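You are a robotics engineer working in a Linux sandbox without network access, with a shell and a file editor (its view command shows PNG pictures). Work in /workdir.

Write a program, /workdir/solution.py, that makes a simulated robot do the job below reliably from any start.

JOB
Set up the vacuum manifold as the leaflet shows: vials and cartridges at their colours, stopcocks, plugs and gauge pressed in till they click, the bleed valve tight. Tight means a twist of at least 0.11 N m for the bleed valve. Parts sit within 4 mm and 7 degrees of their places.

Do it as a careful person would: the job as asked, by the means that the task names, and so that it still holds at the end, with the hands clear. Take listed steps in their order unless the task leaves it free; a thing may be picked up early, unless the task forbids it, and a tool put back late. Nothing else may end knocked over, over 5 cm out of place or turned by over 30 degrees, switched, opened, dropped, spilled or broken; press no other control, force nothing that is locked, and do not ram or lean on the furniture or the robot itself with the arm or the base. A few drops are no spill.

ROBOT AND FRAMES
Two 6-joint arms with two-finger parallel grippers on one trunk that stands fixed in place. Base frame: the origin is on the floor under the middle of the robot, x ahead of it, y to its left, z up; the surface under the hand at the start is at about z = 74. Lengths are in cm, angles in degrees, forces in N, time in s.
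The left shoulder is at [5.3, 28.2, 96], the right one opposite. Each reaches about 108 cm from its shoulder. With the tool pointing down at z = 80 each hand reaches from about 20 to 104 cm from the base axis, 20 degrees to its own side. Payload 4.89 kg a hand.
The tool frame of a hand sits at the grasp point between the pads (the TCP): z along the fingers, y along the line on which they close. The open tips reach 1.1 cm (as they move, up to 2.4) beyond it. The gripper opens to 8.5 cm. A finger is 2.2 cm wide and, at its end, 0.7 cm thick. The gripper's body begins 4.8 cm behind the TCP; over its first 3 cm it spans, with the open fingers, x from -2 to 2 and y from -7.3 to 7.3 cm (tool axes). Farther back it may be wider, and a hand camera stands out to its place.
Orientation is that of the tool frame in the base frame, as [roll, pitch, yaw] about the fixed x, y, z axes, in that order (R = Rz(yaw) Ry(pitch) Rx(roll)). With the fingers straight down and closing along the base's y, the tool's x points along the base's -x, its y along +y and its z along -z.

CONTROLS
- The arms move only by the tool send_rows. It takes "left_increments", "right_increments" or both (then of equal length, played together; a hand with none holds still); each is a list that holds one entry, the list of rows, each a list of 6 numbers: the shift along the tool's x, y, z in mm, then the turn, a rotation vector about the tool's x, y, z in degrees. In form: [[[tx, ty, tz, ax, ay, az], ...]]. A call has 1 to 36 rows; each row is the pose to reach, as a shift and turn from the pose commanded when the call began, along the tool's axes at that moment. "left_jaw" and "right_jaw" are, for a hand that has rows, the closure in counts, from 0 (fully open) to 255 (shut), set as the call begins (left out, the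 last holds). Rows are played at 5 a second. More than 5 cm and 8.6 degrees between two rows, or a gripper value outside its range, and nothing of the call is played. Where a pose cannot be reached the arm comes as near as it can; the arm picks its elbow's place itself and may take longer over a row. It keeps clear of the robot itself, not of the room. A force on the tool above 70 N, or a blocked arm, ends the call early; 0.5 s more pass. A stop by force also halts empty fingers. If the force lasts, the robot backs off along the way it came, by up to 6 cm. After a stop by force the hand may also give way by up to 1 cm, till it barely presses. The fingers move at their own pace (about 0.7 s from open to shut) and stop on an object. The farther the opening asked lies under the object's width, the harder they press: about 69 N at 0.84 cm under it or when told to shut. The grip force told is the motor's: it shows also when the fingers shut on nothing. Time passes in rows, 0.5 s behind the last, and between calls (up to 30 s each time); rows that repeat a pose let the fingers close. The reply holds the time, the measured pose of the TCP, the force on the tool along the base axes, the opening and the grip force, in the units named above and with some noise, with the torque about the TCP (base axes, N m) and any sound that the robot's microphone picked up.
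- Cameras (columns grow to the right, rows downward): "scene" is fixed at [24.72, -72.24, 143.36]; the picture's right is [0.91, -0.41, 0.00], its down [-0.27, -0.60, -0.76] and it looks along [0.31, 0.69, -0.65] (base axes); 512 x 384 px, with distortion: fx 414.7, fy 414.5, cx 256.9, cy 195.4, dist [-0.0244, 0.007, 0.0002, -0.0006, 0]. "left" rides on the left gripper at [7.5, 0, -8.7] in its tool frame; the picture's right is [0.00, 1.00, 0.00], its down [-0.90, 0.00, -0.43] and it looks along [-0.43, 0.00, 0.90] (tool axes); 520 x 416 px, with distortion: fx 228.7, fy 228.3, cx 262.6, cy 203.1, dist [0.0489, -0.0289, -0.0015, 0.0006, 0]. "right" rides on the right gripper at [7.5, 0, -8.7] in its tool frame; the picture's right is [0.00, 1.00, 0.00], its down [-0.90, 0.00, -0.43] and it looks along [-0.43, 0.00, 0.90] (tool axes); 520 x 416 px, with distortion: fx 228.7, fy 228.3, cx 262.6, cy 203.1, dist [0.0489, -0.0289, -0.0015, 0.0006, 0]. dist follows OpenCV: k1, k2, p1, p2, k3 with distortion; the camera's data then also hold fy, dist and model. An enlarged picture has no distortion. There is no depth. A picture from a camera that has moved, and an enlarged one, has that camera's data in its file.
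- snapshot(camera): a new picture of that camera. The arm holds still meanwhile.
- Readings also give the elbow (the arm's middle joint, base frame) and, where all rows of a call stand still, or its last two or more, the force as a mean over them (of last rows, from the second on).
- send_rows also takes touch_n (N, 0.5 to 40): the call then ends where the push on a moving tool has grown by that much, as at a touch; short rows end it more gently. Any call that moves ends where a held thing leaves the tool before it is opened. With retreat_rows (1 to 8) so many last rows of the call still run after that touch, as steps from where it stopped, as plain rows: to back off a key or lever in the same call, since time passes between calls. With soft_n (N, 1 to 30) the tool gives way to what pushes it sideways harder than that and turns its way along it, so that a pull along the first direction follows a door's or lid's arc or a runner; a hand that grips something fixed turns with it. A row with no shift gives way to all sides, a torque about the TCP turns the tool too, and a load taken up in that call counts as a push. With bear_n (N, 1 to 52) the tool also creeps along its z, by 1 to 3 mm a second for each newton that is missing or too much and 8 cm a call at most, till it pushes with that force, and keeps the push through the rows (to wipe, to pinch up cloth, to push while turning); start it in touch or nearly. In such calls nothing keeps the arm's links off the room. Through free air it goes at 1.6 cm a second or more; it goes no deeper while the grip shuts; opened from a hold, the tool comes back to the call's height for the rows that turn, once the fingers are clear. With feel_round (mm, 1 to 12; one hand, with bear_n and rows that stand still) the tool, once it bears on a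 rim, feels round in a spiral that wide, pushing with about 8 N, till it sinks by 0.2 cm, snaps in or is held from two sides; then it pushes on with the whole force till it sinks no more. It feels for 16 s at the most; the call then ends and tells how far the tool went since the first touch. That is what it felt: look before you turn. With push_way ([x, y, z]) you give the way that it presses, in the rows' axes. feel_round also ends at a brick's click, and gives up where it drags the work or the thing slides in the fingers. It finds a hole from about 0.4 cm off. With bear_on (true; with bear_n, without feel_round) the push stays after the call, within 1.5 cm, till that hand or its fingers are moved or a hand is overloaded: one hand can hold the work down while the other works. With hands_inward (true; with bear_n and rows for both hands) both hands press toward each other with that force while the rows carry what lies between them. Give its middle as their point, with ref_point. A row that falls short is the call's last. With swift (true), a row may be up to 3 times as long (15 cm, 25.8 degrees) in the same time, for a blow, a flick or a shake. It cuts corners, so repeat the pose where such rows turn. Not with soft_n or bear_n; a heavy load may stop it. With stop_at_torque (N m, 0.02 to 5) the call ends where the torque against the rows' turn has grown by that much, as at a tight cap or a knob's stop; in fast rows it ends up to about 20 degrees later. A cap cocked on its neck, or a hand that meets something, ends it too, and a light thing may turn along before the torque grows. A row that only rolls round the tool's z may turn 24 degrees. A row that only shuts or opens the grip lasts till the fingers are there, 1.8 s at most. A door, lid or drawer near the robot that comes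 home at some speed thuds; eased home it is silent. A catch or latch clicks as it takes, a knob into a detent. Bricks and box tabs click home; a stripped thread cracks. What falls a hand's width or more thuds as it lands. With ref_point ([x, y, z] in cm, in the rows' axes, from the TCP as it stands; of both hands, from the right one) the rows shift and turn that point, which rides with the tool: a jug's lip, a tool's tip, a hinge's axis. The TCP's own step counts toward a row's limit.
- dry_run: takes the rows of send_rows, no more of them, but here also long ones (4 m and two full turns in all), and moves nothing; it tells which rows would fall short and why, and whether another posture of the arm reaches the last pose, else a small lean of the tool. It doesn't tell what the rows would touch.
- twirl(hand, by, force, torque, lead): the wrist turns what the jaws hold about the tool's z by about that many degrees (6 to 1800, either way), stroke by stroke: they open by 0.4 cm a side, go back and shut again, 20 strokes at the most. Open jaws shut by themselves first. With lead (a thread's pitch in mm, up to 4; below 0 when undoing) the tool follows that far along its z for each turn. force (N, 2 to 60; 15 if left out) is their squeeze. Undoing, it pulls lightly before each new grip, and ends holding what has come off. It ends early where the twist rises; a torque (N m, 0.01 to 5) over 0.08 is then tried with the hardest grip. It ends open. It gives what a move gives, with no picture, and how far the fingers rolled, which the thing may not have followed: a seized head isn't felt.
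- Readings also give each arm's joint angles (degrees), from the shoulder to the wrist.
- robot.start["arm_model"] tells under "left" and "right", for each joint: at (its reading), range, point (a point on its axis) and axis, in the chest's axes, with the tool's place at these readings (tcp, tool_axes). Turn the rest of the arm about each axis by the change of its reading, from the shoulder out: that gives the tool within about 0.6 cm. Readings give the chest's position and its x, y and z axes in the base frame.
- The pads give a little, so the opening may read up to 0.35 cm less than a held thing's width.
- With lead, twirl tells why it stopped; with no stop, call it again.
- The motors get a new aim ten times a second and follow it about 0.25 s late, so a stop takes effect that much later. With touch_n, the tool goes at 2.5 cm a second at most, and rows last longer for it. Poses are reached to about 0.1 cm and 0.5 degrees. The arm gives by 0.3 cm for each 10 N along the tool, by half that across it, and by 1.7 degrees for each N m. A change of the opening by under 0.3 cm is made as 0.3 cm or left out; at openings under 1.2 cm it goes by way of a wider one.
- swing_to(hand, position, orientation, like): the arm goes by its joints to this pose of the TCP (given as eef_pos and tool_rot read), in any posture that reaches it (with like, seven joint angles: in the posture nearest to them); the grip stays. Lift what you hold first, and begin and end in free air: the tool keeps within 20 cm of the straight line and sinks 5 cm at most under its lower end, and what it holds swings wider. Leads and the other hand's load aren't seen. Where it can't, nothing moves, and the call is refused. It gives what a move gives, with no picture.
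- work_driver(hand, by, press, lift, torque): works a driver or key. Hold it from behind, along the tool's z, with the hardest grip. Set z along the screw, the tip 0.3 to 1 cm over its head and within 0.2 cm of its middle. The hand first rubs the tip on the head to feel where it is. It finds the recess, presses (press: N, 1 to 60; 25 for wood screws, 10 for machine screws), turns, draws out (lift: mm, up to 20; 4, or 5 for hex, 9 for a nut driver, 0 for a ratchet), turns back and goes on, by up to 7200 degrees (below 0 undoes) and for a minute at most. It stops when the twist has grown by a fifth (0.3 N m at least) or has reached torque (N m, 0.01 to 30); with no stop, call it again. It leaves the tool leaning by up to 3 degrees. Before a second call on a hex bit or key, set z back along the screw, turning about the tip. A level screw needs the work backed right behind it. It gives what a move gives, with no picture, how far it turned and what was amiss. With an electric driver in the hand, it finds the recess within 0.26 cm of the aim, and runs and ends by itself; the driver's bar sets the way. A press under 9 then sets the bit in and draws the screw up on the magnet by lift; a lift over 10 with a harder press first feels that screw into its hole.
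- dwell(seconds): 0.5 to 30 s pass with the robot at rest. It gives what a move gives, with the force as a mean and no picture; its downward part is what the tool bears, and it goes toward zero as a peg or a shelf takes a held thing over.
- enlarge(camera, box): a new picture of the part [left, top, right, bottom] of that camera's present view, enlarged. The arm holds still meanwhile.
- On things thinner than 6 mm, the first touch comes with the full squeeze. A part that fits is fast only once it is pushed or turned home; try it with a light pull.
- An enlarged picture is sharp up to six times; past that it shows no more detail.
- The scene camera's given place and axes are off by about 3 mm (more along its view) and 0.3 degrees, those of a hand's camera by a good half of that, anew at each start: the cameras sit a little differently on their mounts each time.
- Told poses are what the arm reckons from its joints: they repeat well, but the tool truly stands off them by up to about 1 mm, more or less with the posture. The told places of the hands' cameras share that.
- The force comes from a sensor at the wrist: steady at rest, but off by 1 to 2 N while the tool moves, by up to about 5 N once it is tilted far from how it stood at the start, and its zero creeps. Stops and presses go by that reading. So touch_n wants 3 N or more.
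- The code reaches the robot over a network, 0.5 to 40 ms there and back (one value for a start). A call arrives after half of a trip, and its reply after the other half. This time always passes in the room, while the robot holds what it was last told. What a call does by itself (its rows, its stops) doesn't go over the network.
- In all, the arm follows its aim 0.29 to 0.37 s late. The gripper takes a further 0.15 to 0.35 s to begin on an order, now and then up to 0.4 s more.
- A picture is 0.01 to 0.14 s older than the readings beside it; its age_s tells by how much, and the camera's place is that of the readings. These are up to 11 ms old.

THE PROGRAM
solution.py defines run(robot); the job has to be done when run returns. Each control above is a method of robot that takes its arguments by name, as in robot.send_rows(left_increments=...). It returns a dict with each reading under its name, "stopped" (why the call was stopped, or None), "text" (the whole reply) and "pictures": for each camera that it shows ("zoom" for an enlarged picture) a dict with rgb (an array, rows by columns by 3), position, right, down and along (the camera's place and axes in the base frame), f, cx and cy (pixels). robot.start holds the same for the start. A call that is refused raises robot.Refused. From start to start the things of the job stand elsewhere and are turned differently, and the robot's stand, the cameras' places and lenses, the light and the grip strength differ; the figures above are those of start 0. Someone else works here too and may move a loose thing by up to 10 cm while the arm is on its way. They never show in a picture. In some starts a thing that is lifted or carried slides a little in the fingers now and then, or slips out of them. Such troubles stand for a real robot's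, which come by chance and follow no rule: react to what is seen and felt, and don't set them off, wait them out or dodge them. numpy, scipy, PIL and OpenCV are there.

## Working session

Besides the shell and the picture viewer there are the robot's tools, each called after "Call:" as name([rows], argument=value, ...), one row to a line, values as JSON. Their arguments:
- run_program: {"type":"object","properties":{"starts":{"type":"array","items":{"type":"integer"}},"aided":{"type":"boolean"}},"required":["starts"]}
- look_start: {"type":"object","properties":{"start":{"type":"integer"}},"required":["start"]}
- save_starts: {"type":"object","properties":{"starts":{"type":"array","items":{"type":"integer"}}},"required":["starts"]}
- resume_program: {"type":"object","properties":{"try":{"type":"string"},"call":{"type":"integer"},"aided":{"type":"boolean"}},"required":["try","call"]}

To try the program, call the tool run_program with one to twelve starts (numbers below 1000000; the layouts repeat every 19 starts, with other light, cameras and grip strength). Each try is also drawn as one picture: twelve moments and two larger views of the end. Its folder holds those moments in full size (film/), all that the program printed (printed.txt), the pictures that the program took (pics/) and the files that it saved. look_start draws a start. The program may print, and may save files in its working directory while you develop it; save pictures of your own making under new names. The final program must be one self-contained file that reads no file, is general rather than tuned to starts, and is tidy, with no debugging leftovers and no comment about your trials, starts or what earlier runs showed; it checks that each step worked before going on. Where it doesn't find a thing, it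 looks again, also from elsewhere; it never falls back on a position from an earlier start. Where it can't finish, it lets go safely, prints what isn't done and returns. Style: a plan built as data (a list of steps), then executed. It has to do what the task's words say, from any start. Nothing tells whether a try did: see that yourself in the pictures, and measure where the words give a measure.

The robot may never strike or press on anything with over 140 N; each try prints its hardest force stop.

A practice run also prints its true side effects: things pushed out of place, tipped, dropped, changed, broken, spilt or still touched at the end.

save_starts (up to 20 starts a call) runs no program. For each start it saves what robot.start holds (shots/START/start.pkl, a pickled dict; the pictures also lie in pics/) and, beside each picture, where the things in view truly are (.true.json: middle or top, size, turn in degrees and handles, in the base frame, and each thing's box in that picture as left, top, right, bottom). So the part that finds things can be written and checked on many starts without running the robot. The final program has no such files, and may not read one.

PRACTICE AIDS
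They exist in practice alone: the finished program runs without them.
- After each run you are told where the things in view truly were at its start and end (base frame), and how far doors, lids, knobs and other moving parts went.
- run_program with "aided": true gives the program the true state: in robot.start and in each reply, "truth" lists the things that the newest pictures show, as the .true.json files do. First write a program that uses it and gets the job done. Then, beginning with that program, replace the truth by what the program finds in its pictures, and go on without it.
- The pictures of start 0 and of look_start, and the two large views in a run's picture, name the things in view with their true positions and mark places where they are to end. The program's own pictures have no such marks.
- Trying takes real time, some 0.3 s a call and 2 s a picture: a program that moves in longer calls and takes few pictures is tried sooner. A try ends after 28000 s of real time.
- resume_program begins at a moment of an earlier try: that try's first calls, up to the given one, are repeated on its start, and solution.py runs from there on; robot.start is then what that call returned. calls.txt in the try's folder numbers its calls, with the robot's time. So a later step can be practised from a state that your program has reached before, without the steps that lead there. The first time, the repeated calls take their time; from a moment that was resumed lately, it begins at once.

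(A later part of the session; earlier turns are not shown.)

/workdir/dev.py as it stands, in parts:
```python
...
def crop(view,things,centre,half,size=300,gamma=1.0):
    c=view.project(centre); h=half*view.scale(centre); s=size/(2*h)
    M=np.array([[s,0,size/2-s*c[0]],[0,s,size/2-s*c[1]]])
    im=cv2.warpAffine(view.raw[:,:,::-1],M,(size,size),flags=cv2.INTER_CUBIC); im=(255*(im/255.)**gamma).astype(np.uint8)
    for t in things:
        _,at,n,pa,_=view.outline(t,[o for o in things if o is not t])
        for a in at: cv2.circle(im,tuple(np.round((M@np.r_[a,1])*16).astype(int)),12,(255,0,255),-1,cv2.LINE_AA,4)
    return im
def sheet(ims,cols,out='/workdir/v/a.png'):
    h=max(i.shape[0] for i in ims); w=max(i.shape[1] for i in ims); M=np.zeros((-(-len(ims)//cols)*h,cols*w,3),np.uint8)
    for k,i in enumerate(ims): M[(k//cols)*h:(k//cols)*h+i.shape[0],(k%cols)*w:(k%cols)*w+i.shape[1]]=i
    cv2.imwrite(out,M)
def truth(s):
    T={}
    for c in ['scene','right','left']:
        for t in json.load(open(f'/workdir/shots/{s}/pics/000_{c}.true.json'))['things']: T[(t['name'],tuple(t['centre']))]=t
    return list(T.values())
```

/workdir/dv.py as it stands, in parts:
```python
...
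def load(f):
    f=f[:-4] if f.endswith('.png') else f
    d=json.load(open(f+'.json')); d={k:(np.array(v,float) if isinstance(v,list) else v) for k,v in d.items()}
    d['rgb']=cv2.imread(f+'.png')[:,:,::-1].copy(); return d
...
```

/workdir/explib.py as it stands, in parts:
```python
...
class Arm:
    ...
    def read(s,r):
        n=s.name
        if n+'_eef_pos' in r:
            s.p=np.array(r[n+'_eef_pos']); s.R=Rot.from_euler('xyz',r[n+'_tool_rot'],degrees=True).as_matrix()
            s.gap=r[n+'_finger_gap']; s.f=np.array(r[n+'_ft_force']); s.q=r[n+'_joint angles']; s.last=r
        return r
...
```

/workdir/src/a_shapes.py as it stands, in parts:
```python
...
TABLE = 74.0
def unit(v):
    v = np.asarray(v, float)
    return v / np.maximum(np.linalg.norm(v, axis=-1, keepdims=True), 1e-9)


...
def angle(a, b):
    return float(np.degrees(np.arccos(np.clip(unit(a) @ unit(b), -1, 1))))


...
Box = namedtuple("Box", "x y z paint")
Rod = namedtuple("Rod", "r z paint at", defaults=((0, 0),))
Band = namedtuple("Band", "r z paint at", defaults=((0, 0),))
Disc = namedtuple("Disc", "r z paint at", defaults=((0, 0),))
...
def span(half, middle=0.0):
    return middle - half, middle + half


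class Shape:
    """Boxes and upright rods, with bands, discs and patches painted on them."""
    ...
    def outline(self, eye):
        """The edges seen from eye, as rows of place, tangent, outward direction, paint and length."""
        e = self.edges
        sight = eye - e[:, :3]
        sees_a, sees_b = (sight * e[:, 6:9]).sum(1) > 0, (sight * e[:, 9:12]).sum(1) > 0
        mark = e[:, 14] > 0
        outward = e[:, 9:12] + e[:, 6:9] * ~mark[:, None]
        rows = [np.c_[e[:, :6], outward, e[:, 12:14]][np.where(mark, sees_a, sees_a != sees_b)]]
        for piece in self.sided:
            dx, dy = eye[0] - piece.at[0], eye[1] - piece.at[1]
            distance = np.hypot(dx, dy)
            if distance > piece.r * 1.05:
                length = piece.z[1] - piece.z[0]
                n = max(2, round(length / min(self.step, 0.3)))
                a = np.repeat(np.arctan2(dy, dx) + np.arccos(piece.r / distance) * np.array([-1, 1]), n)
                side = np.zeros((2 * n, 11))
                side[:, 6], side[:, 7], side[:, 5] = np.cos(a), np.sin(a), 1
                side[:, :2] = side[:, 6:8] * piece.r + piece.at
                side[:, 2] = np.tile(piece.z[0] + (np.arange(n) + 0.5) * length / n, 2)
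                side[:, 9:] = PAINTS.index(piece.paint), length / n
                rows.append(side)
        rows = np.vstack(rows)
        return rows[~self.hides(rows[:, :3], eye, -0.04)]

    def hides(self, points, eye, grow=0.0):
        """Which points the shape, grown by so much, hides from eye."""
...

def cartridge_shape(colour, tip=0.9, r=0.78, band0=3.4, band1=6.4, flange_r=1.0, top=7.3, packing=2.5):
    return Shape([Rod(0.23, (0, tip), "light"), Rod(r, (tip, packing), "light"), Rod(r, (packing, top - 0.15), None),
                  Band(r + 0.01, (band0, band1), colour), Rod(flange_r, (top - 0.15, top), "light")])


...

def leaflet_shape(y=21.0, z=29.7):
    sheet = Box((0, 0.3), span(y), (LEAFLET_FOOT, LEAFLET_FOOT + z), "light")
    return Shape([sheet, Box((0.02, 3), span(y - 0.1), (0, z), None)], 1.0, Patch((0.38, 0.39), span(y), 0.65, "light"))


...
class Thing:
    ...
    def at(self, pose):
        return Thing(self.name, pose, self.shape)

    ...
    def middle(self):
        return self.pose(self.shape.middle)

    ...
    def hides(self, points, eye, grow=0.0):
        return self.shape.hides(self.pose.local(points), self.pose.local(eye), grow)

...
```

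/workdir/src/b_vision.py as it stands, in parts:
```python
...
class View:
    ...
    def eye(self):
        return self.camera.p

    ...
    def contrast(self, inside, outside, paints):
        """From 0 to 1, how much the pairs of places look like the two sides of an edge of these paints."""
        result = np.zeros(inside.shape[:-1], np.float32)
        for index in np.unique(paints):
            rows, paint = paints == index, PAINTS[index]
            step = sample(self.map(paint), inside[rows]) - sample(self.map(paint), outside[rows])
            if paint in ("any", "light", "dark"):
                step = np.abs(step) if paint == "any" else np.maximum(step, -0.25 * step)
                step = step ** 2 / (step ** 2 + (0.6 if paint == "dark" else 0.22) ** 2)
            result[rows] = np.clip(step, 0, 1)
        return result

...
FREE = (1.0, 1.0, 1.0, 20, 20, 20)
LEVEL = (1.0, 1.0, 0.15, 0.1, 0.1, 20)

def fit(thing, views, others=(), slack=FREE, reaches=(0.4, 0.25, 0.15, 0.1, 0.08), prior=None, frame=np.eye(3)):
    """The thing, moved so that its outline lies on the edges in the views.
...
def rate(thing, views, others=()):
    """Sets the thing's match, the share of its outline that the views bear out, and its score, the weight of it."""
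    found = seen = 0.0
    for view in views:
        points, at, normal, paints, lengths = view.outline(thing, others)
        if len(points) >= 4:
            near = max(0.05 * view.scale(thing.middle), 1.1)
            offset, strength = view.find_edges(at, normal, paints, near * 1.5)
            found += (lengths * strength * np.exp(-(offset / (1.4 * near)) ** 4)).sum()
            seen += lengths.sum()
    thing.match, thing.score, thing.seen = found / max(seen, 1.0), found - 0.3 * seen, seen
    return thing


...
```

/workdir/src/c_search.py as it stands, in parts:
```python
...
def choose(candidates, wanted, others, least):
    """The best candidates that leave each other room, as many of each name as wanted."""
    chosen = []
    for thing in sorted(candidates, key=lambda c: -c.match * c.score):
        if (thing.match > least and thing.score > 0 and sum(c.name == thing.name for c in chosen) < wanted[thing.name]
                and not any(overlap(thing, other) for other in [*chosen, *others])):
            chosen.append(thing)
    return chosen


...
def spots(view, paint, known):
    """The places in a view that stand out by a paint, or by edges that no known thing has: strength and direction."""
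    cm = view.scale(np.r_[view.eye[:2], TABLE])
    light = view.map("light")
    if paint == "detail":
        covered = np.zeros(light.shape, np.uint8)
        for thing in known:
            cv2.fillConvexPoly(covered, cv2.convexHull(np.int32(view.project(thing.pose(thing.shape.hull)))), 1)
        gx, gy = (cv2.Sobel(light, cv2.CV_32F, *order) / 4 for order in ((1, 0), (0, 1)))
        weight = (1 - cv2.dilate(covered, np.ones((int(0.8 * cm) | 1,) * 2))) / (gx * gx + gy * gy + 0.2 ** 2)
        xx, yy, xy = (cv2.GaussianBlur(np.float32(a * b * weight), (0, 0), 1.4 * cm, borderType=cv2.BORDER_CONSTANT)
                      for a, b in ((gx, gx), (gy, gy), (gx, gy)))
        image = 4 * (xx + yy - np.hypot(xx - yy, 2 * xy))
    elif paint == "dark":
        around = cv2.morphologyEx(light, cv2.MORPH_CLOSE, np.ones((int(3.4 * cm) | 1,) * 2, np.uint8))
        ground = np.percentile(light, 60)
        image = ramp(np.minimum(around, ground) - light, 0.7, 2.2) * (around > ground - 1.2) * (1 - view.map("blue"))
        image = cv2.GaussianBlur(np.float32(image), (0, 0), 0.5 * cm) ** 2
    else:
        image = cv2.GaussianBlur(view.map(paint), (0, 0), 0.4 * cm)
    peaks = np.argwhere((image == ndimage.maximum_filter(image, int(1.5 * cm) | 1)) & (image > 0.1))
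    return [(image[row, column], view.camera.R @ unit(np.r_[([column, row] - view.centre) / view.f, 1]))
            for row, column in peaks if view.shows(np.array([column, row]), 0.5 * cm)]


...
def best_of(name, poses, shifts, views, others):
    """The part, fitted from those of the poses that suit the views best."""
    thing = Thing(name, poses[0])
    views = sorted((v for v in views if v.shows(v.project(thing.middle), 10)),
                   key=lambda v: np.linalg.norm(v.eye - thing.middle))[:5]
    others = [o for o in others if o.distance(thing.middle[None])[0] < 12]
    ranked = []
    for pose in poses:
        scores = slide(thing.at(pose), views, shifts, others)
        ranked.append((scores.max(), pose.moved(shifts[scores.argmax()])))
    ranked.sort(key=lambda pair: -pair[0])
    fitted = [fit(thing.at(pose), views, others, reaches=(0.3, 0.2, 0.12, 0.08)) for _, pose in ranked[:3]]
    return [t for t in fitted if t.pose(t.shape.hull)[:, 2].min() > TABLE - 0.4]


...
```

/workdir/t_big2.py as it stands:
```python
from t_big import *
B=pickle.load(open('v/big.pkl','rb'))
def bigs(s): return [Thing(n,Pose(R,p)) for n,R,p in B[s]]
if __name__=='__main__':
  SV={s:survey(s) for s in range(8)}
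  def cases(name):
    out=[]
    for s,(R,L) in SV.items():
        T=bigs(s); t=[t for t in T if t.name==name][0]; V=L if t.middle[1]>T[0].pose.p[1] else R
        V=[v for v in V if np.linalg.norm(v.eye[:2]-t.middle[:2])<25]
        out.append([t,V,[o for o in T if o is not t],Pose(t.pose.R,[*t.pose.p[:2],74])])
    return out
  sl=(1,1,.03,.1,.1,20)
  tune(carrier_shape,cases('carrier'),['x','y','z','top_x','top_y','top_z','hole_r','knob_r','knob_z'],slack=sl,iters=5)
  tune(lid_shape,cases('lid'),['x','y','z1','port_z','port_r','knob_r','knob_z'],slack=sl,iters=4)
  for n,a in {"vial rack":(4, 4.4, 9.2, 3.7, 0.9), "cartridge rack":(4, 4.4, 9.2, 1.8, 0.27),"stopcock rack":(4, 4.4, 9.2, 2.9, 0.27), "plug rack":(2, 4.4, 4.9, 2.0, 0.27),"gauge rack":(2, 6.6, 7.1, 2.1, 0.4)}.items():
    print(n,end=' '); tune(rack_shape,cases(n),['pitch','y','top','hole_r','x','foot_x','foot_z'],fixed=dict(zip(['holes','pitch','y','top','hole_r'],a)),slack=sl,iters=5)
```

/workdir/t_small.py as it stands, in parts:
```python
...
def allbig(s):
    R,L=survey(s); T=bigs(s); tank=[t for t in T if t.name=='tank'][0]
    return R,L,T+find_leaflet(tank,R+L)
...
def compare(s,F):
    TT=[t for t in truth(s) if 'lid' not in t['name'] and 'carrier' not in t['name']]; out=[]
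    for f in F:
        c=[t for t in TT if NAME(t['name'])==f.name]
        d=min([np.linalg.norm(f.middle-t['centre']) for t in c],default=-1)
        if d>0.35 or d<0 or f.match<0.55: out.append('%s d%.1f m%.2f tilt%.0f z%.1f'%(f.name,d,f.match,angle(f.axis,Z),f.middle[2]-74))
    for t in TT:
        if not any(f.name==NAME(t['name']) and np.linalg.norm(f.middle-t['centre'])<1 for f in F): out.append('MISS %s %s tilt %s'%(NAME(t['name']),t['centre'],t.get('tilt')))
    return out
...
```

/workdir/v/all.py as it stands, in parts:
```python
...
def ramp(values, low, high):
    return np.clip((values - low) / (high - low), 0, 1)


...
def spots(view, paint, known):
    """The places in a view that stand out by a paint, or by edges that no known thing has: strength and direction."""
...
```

View /workdir/v/a.png

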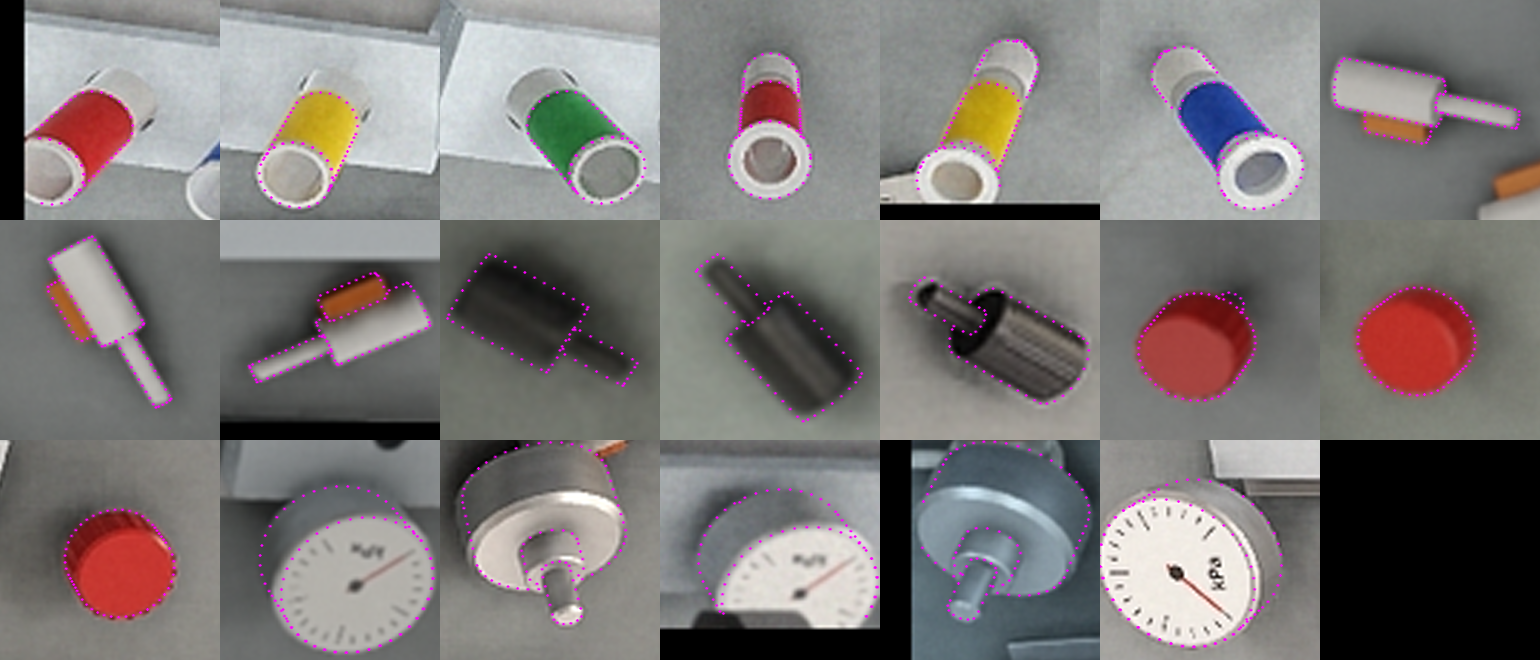

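```bash
cd /workdir && python3 - <<'E'
s=open('src/a_shapes.py').read()
a=s.index("def cartridge_shape"); b=s.index("def leaflet_shape")
s=s[:a]+'''def cartridge_shape(colour, tip=1.0, r=0.78, band0=3.52, band1=6.52, flange_r=1.01, top=7.3, packing=2.4, bore=0.65):
    return Shape([Rod(0.24, (0, tip), "light"), Rod(r, (tip, packing), "light"), Rod(r, (packing, top - 0.15), None),
                  Band(r + 0.01, (band0, band1), colour), Rod(flange_r, (top - 0.15, top), "light"), Disc(bore, top, "any")])


def vial_shape(colour, r=0.87, band0=4.38, band1=7.15, top=7.4, bore=0.72):
    return Shape([Rod(r, (0, top), None), Band(r + 0.01, (band0, band1), colour), Disc(r + 0.02, top, "light"), Disc(bore, top, "any")])


def stopcock_shape(stem=2.13, stem_r=0.25, r=0.65, top=4.7, lever_x=1.23, lever_y=0.26, lever0=2.42, lever1=4.06):
    return Shape([Rod(stem_r, (0, stem), "light"), Rod(r, (stem, top), "light"),
                  Box((0.6, lever_x), span(lever_y), (lever0, lever1), "orange")], 0.2)


def plug_shape(stem=1.22, stem_r=0.25, r=0.69, top=3.2):
    return Shape([Rod(stem_r, (0, stem), "dark"), Rod(r, (stem, top), "dark")], 0.2)


def gauge_shape(stem=1.55, stem_r=0.36, neck=2.4, neck_r=0.72, r=1.97, top=4.4, dial_r=1.95):
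    return Shape([Rod(stem_r, (0, stem), "any"), Rod(neck_r, (stem, neck), "any"), Rod(r, (neck, top), "any"),
                  Disc(dial_r, top, "light"), Disc(0.15, top, "any")], 0.3)


def valve_shape(stem=1.0, stem_r=0.36, neck=1.78, neck_r=0.6, r=1.29, top=3.03):
    return Shape([Rod(stem_r, (0, stem), "any"), Rod(neck_r, (stem, neck), "any"), Rod(r, (neck, top), "red")], 0.2)


'''+s[b:]
open('src/a_shapes.py','w').write(s)
s=open('src/b_vision.py').read()
s=s.replace('(0.6 if paint == "dark" else 0.22)','(0.35 if paint == "dark" else 0.22)')
s=s.replace("LEVEL = (","UPRIGHT = (1.0, 1.0, 1.0, 0.3, 0.3, 20)\nLEVEL = (")
open('src/b_vision.py','w').write(s)
s=open('src/c_search.py').read()
s=s.replace('''    fitted = [fit(thing.at(pose), views, others, reaches=(0.3, 0.2, 0.12, 0.08)) for _, pose in ranked[:3]]
''','''    fitted = [fit(thing.at(pose), views, others, UPRIGHT if abs(pose.R[2, 2]) > 0.99 else FREE, (0.3, 0.2, 0.12, 0.08))
              for _, pose in ranked[:3]]
''')
s=s.replace("thing.match > least and thing.score > 0 and","thing.match > least and thing.score > 1.5 and")
open('src/c_search.py','w').write(s)
s=open('t_small.py').read()
s=s.replace("if d>0.35 or d<0 or f.match<0.55:","if d>0.35 or f.match<0.55 or (d<0 and (f.match<.7 or angle(f.axis,Z)>5)):").replace("z%.1f'%(f.name,d,f.match,angle(f.axis,Z),f.middle[2]-74)","z%.1f s%.0f'%(f.name,d,f.match,angle(f.axis,Z),f.middle[2]-74,f.score)")
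open('t_small.py','w').write(s)
E
export OMP_NUM_THREADS=1; (python3 t_small.py a 0 1 2 3 4 5 6 7 8 > v/o1.txt 2>&1 &  python3 t_small.py b 9 10 11 12 13 14 15 16 17 18 > v/o2.txt 2>&1; wait); cat v/o1.txt v/o2.txt
```

```text
0 4+10s 14 yellow vial d3.5 m0.74 tilt92 z1.8 s2 | blue vial d2.6 m0.71 tilt115 z2.8 s3 | green vial d0.0 m0.53 tilt0 z4.2 s14 | red vial d0.1 m0.46 tilt0 z4.1 s8 | MISS yellow vial [57.6, 35.6, 78.2] tilt 0 | MISS blue vial [57.0, 31.2, 78.2] tilt 0 | MISS plug [41.4, -17.7, 74.7] tilt 90 | MISS plug [51.7, -25.7, 74.7] tilt 90
1 2+10s 14 red vial d3.6 m0.92 tilt92 z1.8 s4 | yellow vial d4.1 m0.91 tilt91 z1.3 s2 | blue vial d3.3 m0.92 tilt97 z1.8 s2 | green vial d0.1 m0.52 tilt0 z4.2 s16 | MISS red vial [64.2, 24.6, 78.2] tilt 0 | MISS yellow vial [64.9, 33.4, 78.2] tilt 0 | MISS green cartridge [91.1, 21.4, 77.7] tilt 0 | MISS blue vial [64.6, 29.0, 78.2] tilt 0 | MISS stopcock [70.1, -42.8, 75.1] tilt 90
2 15+7s 16 gauge d-1.0 m0.67 tilt154 z2.9 s33 | stopcock d0.2 m0.48 tilt105 z1.3 s8 | red vial d3.7 m0.90 tilt97 z1.9 s2 | blue vial d2.7 m0.88 tilt92 z2.2 s4 | green vial d3.6 m0.59 tilt91 z0.8 s3 | MISS red vial [64.9, 30.9, 78.2] tilt 0 | MISS green vial [64.6, 26.5, 78.2] tilt 0 | MISS blue vial [65.2, 35.3, 78.2] tilt 0
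3 3+6s 15 plug d49.6 m0.54 tilt74 z1.6 s3 | red vial d4.1 m0.74 tilt90 z1.3 s3 | yellow vial d1.8 m0.68 tilt90 z2.7 s7 | green vial d0.1 m0.50 tilt0 z4.2 s13 | MISS red vial [55.3, 33.8, 78.2] tilt 0 | MISS yellow vial [55.6, 42.6, 78.2] tilt 0 | MISS blue vial [55.4, 38.2, 78.2] tilt 0 | MISS plug [40.3, -27.2, 74.7] tilt 90
4 16+4s 16 gauge d-1.0 m0.66 tilt155 z2.9 s23 | red vial d3.6 m0.88 tilt92 z1.8 s3 | yellow vial d2.4 m0.87 tilt114 z2.9 s4 | green vial d3.5 m0.89 tilt92 z1.8 s3 | blue vial d4.2 m0.86 tilt90 z1.3 s3 | MISS red vial [58.6, 17.4, 78.2] tilt 0 | MISS yellow vial [57.8, 26.2, 78.2] tilt 0 | MISS green vial [59.0, 13.0, 78.2] tilt 0 | MISS blue vial [58.2, 21.8, 78.2] tilt 0
5 3+4s 16 gauge d-1.0 m0.69 tilt0 z2.2 s21 | yellow vial d2.8 m0.73 tilt100 z1.8 s7 | blue vial d4.4 m0.89 tilt91 z1.3 s3 | red vial d0.1 m0.51 tilt0 z4.2 s11 | green vial d0.1 m0.48 tilt0 z4.3 s10 | MISS yellow vial [55.8, 36.6, 78.2] tilt 0 | MISS blue vial [55.8, 32.2, 78.2] tilt 0
6 2+4s 16 gauge d-1.0 m0.69 tilt99 z2.3 s5 | red vial d3.4 m0.75 tilt91 z1.8 s2 | green vial d3.2 m0.66 tilt84 z1.3 s5 | yellow vial d0.1 m0.54 tilt0 z4.2 s9 | MISS red vial [54.2, 18.2, 78.2] tilt 0 | MISS green vial [54.5, 13.8, 78.2] tilt 0
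7 2+5s 16 yellow vial d3.7 m0.69 tilt85 z1.9 s2 | green vial d3.2 m0.68 tilt77 z1.5 s5 | blue vial d4.0 m0.74 tilt85 z1.9 s2 | red vial d0.1 m0.52 tilt0 z4.3 s12 | MISS yellow vial [60.5, 32.9, 78.2] tilt 0 | MISS green vial [58.0, 20.0, 78.2] tilt 0 | MISS blue vial [59.6, 28.6, 78.2] tilt 0
8 3+8s 16 plug d0.4 m0.75 tilt89 z0.4 s18 | green vial d0.1 m0.52 tilt0 z4.1 s14 | red vial d0.1 m0.50 tilt0 z4.1 s7
9 5+7s 16 red vial d3.4 m0.87 tilt95 z1.8 s2 | yellow vial d3.0 m0.68 tilt91 z1.8 s5 | blue vial d3.9 m0.91 tilt93 z0.8 s2 | green vial d0.1 m0.49 tilt0 z4.1 s14 | MISS red vial [50.5, 24.6, 78.2] tilt 0 | MISS yellow vial [48.6, 33.2, 78.2] tilt 0 | MISS blue vial [49.5, 28.9, 78.2] tilt 0
10 3+5s 15 gauge d-1.0 m0.68 tilt0 z2.3 s36 | yellow cartridge d32.9 m0.96 tilt93 z2.1 s2 | green vial d3.4 m0.97 tilt94 z1.8 s2 | yellow vial d0.1 m0.50 tilt0 z4.1 s16 | blue vial d0.1 m0.49 tilt0 z4.1 s11 | MISS red vial [50.7, 25.8, 78.2] tilt 0 | MISS yellow cartridge [67.4, 3.8, 77.7] tilt 0 | MISS green vial [50.4, 21.5, 78.2] tilt 0
11 2+7s 16 yellow vial d3.4 m0.77 tilt85 z1.9 s3 | green vial d2.7 m0.85 tilt113 z2.9 s4 | blue vial d2.6 m0.76 tilt119 z3.1 s3 | red vial d0.1 m0.50 tilt0 z4.3 s11 | MISS yellow vial [59.8, 35.5, 78.2] tilt 0 | MISS green vial [56.6, 22.7, 78.2] tilt 0 | MISS blue vial [58.8, 31.2, 78.2] tilt 0
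12 2+10s 15 yellow vial d2.8 m0.80 tilt107 z2.4 s3 | blue vial d0.0 m0.52 tilt0 z4.2 s14 | green vial d0.0 m0.50 tilt0 z4.2 s14 | red vial d0.1 m0.47 tilt0 z4.2 s5 | MISS red cartridge [90.5, 27.4, 77.7] tilt 0 | MISS yellow vial [65.8, 34.7, 78.2] tilt 0
13 4+5s 16 valve d-1.0 m0.79 tilt58 z1.1 s13 | plug d33.6 m0.52 tilt76 z0.8 s6 | green vial d0.0 m0.54 tilt0 z4.2 s18 | yellow vial d0.1 m0.48 tilt0 z4.2 s7 | MISS plug [44.7, -30.4, 74.7] tilt 90
14 4+8s 16 gauge d-1.0 m0.68 tilt90 z2.0 s44 | plug d41.3 m0.44 tilt94 z0.6 s3 | plug d38.5 m0.43 tilt75 z1.4 s2 | green vial d2.6 m0.74 tilt91 z1.8 s8 | yellow vial d0.2 m0.52 tilt0 z4.0 s11 | MISS green vial [48.6, 29.8, 78.2] tilt 0 | MISS plug [42.9, -13.9, 74.7] tilt 90 | MISS plug [38.6, -25.0, 76.4] tilt 0
15 2+5s 16 stopcock d0.5 m0.96 tilt89 z1.1 s11 | red vial d3.5 m0.97 tilt92 z1.2 s2 | yellow vial d3.5 m0.91 tilt92 z1.3 s3 | green vial d2.7 m0.65 tilt74 z1.9 s3 | blue vial d3.1 m0.91 tilt93 z1.8 s4 | MISS red vial [49.1, 17.6, 78.2] tilt 0 | MISS yellow vial [50.3, 26.3, 78.2] tilt 0 | MISS green vial [48.6, 13.2, 78.2] tilt 0 | MISS blue vial [49.7, 22.0, 78.2] tilt 0
16 2+3s 16 yellow vial d3.2 m0.93 tilt96 z1.8 s4 | green vial d3.2 m0.95 tilt96 z1.8 s4 | blue vial d2.7 m0.95 tilt96 z2.2 s4 | MISS yellow vial [48.6, 30.4, 78.2] tilt 0 | MISS green vial [48.6, 17.2, 78.2] tilt 0 | MISS blue vial [48.6, 26.0, 78.2] tilt 0
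17 5+7s 16 gauge d-1.0 m0.65 tilt14 z2.3 s20 | red vial d4.0 m0.74 tilt91 z1.8 s2 | yellow vial d3.1 m0.89 tilt93 z1.3 s4 | green vial d0.2 m0.54 tilt0 z4.1 s14 | MISS red vial [59.6, 32.6, 78.2] tilt 0 | MISS yellow vial [59.5, 41.4, 78.2] tilt 0
18 2+6s 16 red vial d3.6 m0.68 tilt92 z1.8 s2 | yellow vial d4.7 m0.80 tilt89 z0.8 s2 | green vial d0.1 m0.48 tilt0 z4.1 s14 | blue vial d0.1 m0.52 tilt0 z4.1 s10 | MISS red vial [55.6, 20.6, 78.2] tilt 0 | MISS yellow vial [56.4, 29.3, 78.2] tilt 0
```

```bash
cd /workdir && python3 - <<'E'
s=open('src/a_shapes.py').read()
s=s.replace('''        sight = eye - e[:, :3]
        sees_a, sees_b = (sight * e[:, 6:9]).sum(1) > 0, (sight * e[:, 9:12]).sum(1) > 0
        mark = e[:, 14] > 0
        outward = e[:, 9:12] + e[:, 6:9] * ~mark[:, None]
        rows = [np.c_[e[:, :6], outward, e[:, 12:14]][np.where(mark, sees_a, sees_a != sees_b)]]
''','''        sight = unit(eye - e[:, :3])
        facing, sees_b = (sight * e[:, 6:9]).sum(1), (sight * e[:, 9:12]).sum(1) > 0
        mark = e[:, 14] > 0
        outward = e[:, 9:12] + e[:, 6:9] * ~mark[:, None]
        lengths = e[:, 13] * np.where(mark, np.minimum(facing / 0.3, 1), 1)
        rows = [np.c_[e[:, :6], outward, e[:, 12], lengths][np.where(mark, facing > 0.08, (facing > 0) != sees_b)]]
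''')
open('src/a_shapes.py','w').write(s)
s=open('src/b_vision.py').read()
s=s.replace('''    found = seen = 0.0
    for view in views:
''','''    found = seen = whole = 0.0
    for view in views:
        whole += view.outline(thing)[4].sum()
''')
s=s.replace("found / max(seen, 1.0), found - 0.3 * seen, seen","found / max(seen, 0.55 * whole, 1.0), found - 0.3 * seen, seen")
open('src/b_vision.py','w').write(s)
E
cat > t_g.py <<'E'
from t_small import *
ims=[]
for s in (0,3,13,14):
    R,L,T=allbig(s)
    rays=sorted(((st,v,r) for v in R for st,r in spots(v,'dark',T)),key=lambda r:-r[0])
    solid=[o for o in T if o.kind!='rack']; out=[]
    for st,v,r in rays:
        foot=(v.eye+r*(TABLE-v.eye[2])/r[2])[None]
        if not any(t.hides(foot,v.eye,.3)[0] for t in solid): out.append((st,v,v.eye+r*(TABLE+.7-v.eye[2])/r[2]))
    print(s,[t['centre'] for t in truth(s) if 'plug' in t['name']],[(round(float(a),2),np.round(p[:2]).astype(int).tolist()) for a,v,p in out[:20]])
    ims+=[crop(v,[],p,4,130) for a,v,p in out[:12]]
sheet(ims,12)
E
python3 t_g.py
```

```text
0 [[41.4, -17.7, 74.7], [51.7, -25.7, 74.7]] [(0.83, [72, -64]), (0.8, [58, -64]), (0.8, [47, -64]), (0.79, [61, -64]), (0.79, [52, -64]), (0.78, [54, -65]), (0.77, [80, -64]), (0.77, [49, -64]), (0.76, [45, -64]), (0.74, [90, -65]), (0.74, [87, -65]), (0.73, [71, -64]), (0.71, [66, -64]), (0.58, [42, -17]), (0.49, [42, -18]), (0.48, [52, -26]), (0.45, [52, -26]), (0.43, [75, -24]), (0.4, [52, -27]), (0.39, [52, -25])]
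3 [[43.8, -10.8, 74.7], [40.3, -27.2, 74.7]] [(0.85, [69, -60]), (0.79, [58, -60]), (0.78, [61, -60]), (0.77, [78, -60]), (0.75, [64, -60]), (0.74, [51, -60]), (0.73, [67, -60]), (0.73, [54, -60]), (0.68, [58, -60]), (0.6, [87, -60]), (0.58, [93, -60]), (0.53, [44, -11]), (0.47, [44, -12]), (0.44, [79, -21]), (0.44, [77, -60]), (0.4, [40, -27]), (0.4, [44, -60]), (0.38, [79, -21]), (0.37, [63, -60]), (0.36, [54, -60])]
13 [[50.4, -10.0, 74.7], [44.7, -30.4, 74.7]] [(0.89, [51, -10]), (0.84, [62, -60]), (0.84, [53, -60]), (0.83, [64, -60]), (0.82, [55, -60]), (0.81, [66, -60]), (0.8, [69, -60]), (0.77, [81, -13]), (0.76, [45, -60]), (0.76, [47, -60]), (0.74, [54, -60]), (0.73, [50, -60]), (0.7, [80, -60]), (0.69, [67, -60]), (0.68, [70, -60]), (0.67, [45, -31]), (0.67, [70, -26]), (0.62, [88, -60]), (0.62, [46, -28]), (0.61, [50, -10])]
14 [[42.9, -13.9, 74.7], [38.6, -25.0, 76.4]] [(0.87, [65, -60]), (0.84, [43, -60]), (0.84, [40, -60]), (0.83, [55, -60]), (0.83, [45, -60]), (0.81, [48, -60]), (0.81, [58, -60]), (0.79, [76, -60]), (0.78, [61, -60]), (0.78, [52, -60]), (0.77, [79, -60]), (0.77, [55, -60]), (0.73, [61, -60]), (0.72, [58, -60]), (0.69, [83, -60]), (0.69, [43, -14]), (0.67, [91, -60]), (0.67, [86, -60]), (0.67, [88, -60]), (0.6, [76, -60])]
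```

View /workdir/v/a.png

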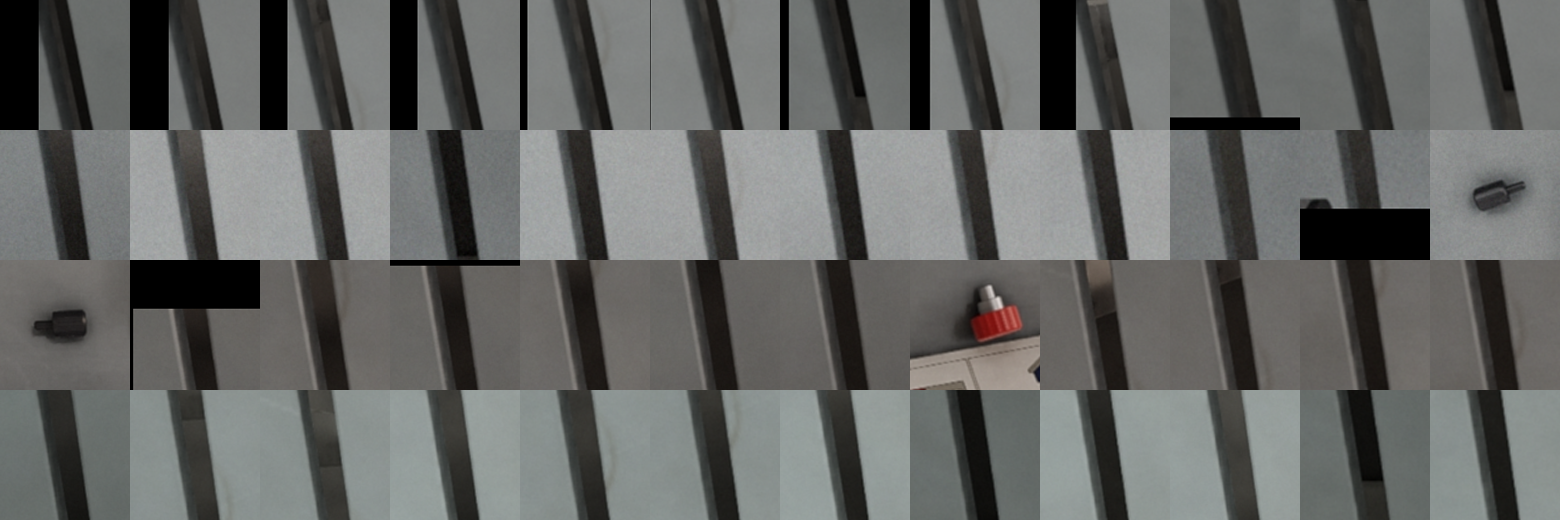

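```bash
cd /workdir && python3 - <<'E'
s=open('src/c_search.py').read()
s=s.replace('''        around = cv2.morphologyEx(light, cv2.MORPH_CLOSE, np.ones((int(3.4 * cm) | 1,) * 2, np.uint8))
        ground = np.percentile(light, 60)
        image = ramp(np.minimum(around, ground) - light, 0.7, 2.2) * (around > ground - 1.2) * (1 - view.map("blue"))
''','''        bar = np.ones((1, int(3.8 * cm) | 1), np.uint8)
        around = np.minimum(*(cv2.morphologyEx(light, cv2.MORPH_CLOSE, kernel) for kernel in (bar, bar.T)))
        image = ramp(np.minimum(around, np.percentile(light, 60)) - light, 0.6, 2.0) * (1 - view.map("colour"))
''')
open('src/c_search.py','w').write(s)
E
export OMP_NUM_THREADS=1; (python3 t_small.py a 0 1 2 3 4 5 6 7 8 > v/o1.txt 2>&1 &  python3 t_small.py b 9 10 11 12 13 14 15 16 17 18 > v/o2.txt 2>&1; wait); cat v/o1.txt v/o2.txt
```

```text
0 3+12s 16 yellow vial d0.0 m0.53 tilt0 z4.2 s16 | blue vial d0.1 m0.49 tilt0 z4.2 s13 | red vial d0.1 m0.51 tilt0 z4.1 s9
1 2+15s 14 green vial d0.1 m0.54 tilt0 z4.2 s16 | yellow vial d0.1 m0.53 tilt0 z4.2 s16 | MISS green cartridge [91.1, 21.4, 77.7] tilt 0 | MISS stopcock [70.1, -42.8, 75.1] tilt 90
2 14+10s 16 gauge d-1.0 m0.67 tilt154 z2.9 s33 | stopcock d0.2 m0.48 tilt105 z1.3 s8 | red vial d0.1 m0.54 tilt0 z4.2 s15 | green vial d0.1 m0.45 tilt0 z4.2 s5
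3 2+13s 16 blue vial d0.1 m0.51 tilt0 z4.1 s15 | green vial d0.0 m0.54 tilt0 z4.2 s13 | red vial d0.0 m0.48 tilt0 z4.2 s13 | yellow vial d0.1 m0.50 tilt0 z4.2 s10
4 16+13s 16 gauge d-1.0 m0.66 tilt155 z2.9 s23 | green vial d0.1 m0.54 tilt0 z4.2 s17 | yellow vial d0.1 m0.54 tilt0 z4.1 s11
5 3+11s 16 gauge d-1.0 m0.69 tilt0 z2.2 s21 | blue vial d0.1 m0.54 tilt0 z4.2 s17 | green vial d0.1 m0.53 tilt0 z4.3 s11
6 2+10s 16 gauge d-1.0 m0.71 tilt98 z1.9 s2 | green vial d0.1 m0.55 tilt0 z4.1 s17
7 3+13s 16 blue vial d0.3 m0.55 tilt0 z4.1 s14 | red vial d0.1 m0.54 tilt0 z4.3 s12 | green vial d0.1 m0.48 tilt0 z4.2 s13 | yellow vial d0.2 m0.48 tilt0 z4.1 s10
8 2+8s 16 plug d0.4 m0.75 tilt89 z0.4 s18
9 4+11s 16 plug d0.4 m0.63 tilt87 z0.7 s7 | green vial d0.1 m0.53 tilt0 z4.1 s15 | blue vial d0.1 m0.52 tilt0 z4.2 s10 | red vial d0.1 m0.55 tilt0 z4.1 s9
10 2+16s 16 gauge d-1.0 m0.68 tilt0 z2.3 s36 | yellow vial d0.1 m0.49 tilt0 z4.1 s14 | blue vial d0.1 m0.53 tilt0 z4.1 s12 | red vial d0.1 m0.46 tilt0 z4.1 s5
11 2+12s 16 green vial d0.1 m0.53 tilt0 z4.2 s12 | red vial d0.1 m0.54 tilt0 z4.3 s11
12 3+10s 15 green vial d0.0 m0.54 tilt0 z4.2 s14 | yellow vial d0.1 m0.51 tilt0 z4.2 s15 | red vial d0.1 m0.46 tilt0 z4.2 s5 | MISS red cartridge [90.5, 27.4, 77.7] tilt 0
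13 5+5s 16 valve d-1.0 m0.79 tilt58 z1.1 s13 | plug d0.5 m0.51 tilt102 z0.6 s4 | yellow vial d0.1 m0.53 tilt0 z4.2 s8
14 3+10s 16 plug d0.9 m0.98 tilt0 z1.5 s3 | gauge d-1.0 m0.68 tilt90 z2.0 s43 | green vial d0.2 m0.54 tilt0 z4.0 s11 | yellow vial d0.2 m0.49 tilt0 z4.0 s9
15 2+10s 16 stopcock d0.5 m0.96 tilt89 z1.1 s11 | red vial d0.1 m0.54 tilt0 z4.1 s17 | green vial d0.1 m0.51 tilt0 z4.1 s14 | yellow vial d0.1 m0.50 tilt0 z4.1 s6
16 2+7s 16 green vial d0.1 m0.52 tilt0 z4.2 s14 | yellow vial d0.1 m0.54 tilt0 z4.3 s12 | blue vial d0.1 m0.53 tilt0 z4.1 s6
17 5+13s 16 gauge d-1.0 m0.65 tilt14 z2.3 s20 | red vial d0.2 m0.55 tilt0 z4.2 s17 | yellow vial d0.1 m0.52 tilt0 z4.2 s16
18 2+11s 16 green vial d0.1 m0.50 tilt0 z4.1 s14
```

```bash
cd /workdir
python3 - <<'E'
import pickle,numpy as np
st=pickle.load(open('/workdir/shots/0/start.pkl','rb'))
print(st.keys())
import pprint; pprint.pprint(st['arm_model'],width=200,compact=True)
print(st['text'][:1500])
print({k:v for k,v in st['pictures']['right'].items() if k!='rgb'})
E
cat runs/005_start0/calls.txt | head -20; ls runs/005_start0 runs/005_start0/film | head -30
```

```text
dict_keys(['stopped', 'text', 'clock', 'left_eef_pos', 'left_tool_rot', 'left_ft_force', 'left_wrist_torque', 'left_finger_gap', 'left_grasp_force', 'left_joint angles', 'left_elbow', 'right_eef_pos', 'right_tool_rot', 'right_ft_force', 'right_wrist_torque', 'right_finger_gap', 'right_grasp_force', 'right_joint angles', 'right_elbow', 'chest position', 'chest axes', 'pictures', 'arm_model'])
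{'left': {'at': [2.86, 8.23, 0.0, 92.3, 100.57, 89.98, 2.86],
          'axis': [[0.0, 0.0, -1.0], [0.0499, 0.9988, 0.0], [0.0, 0.0, 0.0], [0.0499, 0.9988, 0.0], [-0.0499, -0.9988, 0.0], [0.9988, -0.0499, 0.0007], [-0.0007, 0.0004, 1.0]],
          'point': [[6.0, 42.0, 0.0], [5.31, 28.22, 0.0], [5.31, 28.22, 0.0], [12.04, 41.0, 42.06], [50.53, 39.07, 34.9], [49.9, 26.39, 34.9], [59.89, 25.88, 24.91]],
          'range': [[-170.0, 170.0], [-95.0, 112.0], [0.0, 0.0], [2.0, 164.0], [-66.0, 273.0], [-170.0, 170.0], [-175.0, 175.0]],
          'slides': [False, False, False, False, False, False, False],
          'tcp': [59.9, 25.88, 10.7],
          'tool_axes': [[-1.0, 0.0, -0.0007], [0.0, 1.0, -0.0004], [0.0007, -0.0004, -1.0]]},
 'right': {'at': [5.02, 6.36, 0.0, 92.95, 99.28, 90.01, 4.98],
           'axis': [[0.0, 0.0, 1.0], [-0.0874, 0.9962, 0.0], [0.0, 0.0, 0.0], [-0.0874, 0.9962, 0.0], [0.0874, -0.9962, 0.0], [-0.9962, -0.0874, 0.0006], [-0.0006, -0.0003, -1.0]],
           'point': [[6.0, -42.0, 0.0], [4.79, -28.25, 0.0], [4.79, -28.25, 0.0], [10.63, -40.89, 42.24], [49.17, -37.51, 35.9], [48.06, -24.86, 35.9], [58.01, -23.99, 25.89]],
           'range': [[-170.0, 170.0], [-95.0, 112.0], [0.0, 0.0], [2.0, 164.0], [-66.0, 273.0], [-170.0, 170.0], [-175.0, 175.0]],
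           'slides': [False, False, False, False, False, False, False],
           'tcp': [58.0, -23.99, 11.69],
           'tool_axes': [[-1.0, -0.0007, 0.0006], [-0.0007, 1.0, -0.0003], [-0.0006, -0.0003, -1.0]]}}
clock: 0.0
left_eef_pos: [59.89, 25.87, 106.69]
left_tool_rot: [-180.0, 0.0, 180.0]
left_ft_force: [0.0, 0.0, 0.0]
left_wrist_torque: [0.0, 0.0, 0.0]
left_finger_gap: 8.53
left_grasp_force: 0.1
left_joint angles: [2.9, 8.2, 0.0, 92.3, 100.6, 90.0, 2.9]
left_elbow: [11.97, 41.01, 138.09]
right_eef_pos: [58.01, -23.99, 107.7]
right_tool_rot: [-180.0, 0.0, -180.0]
right_ft_force: [0.0, 0.0, 0.0]
right_wrist_torque: [0.0, 0.0, 0.0]
right_finger_gap: 8.53
right_grasp_force: 0.0
right_joint angles: [5.0, 6.4, 0.0, 92.9, 99.3, 90.0, 5.0]
right_elbow: [10.61, -40.9, 138.18]
chest position: [-0.02, -0.01, 95.99]
chest axes: [[1.0, 0.0, 0.0], [0.0, 1.0, 0.0], [0.0, 0.0, 1.0]]
{'position': array([ 50.37, -24.01, 116.37]), 'right': array([-0.0017,  1.    ,  0.001 ]), 'down': array([0.9036, 0.0012, 0.4284]), 'along': array([ 0.4284,  0.0016, -0.9036]), 'f': 228.7, 'cx': 262.6, 'cy': 203.1, 'fy': 228.3, 'dist': array([ 0.0489, -0.0289, -0.0015,  0.0006,  0.    ]), 'model': 'radial', 'age_s': 0.051}
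1 1.6 s send_rows
2 4.9 s send_rows
3 6.7 s send_rows
4 6.7 s enlarge
5 9.9 s send_rows
6 9.9 s enlarge
7 9.9 s enlarge
8 11.9 s send_rows
9 11.9 s enlarge
10 14.3 s send_rows
11 17.6 s send_rows
12 19.3 s send_rows
13 19.3 s snapshot
runs/005_start0:
calls.txt
film
film.png
pics
printed.txt
solution.py

runs/005_start0/film:
00_0s.png
01_0s.png
02_7s.png
03_7s.png
04_7s.png
05_12s.png
06_12s.png
07_18s.png
08_18s.png
09_18s.png
10_19s.png
11_19s.png
```

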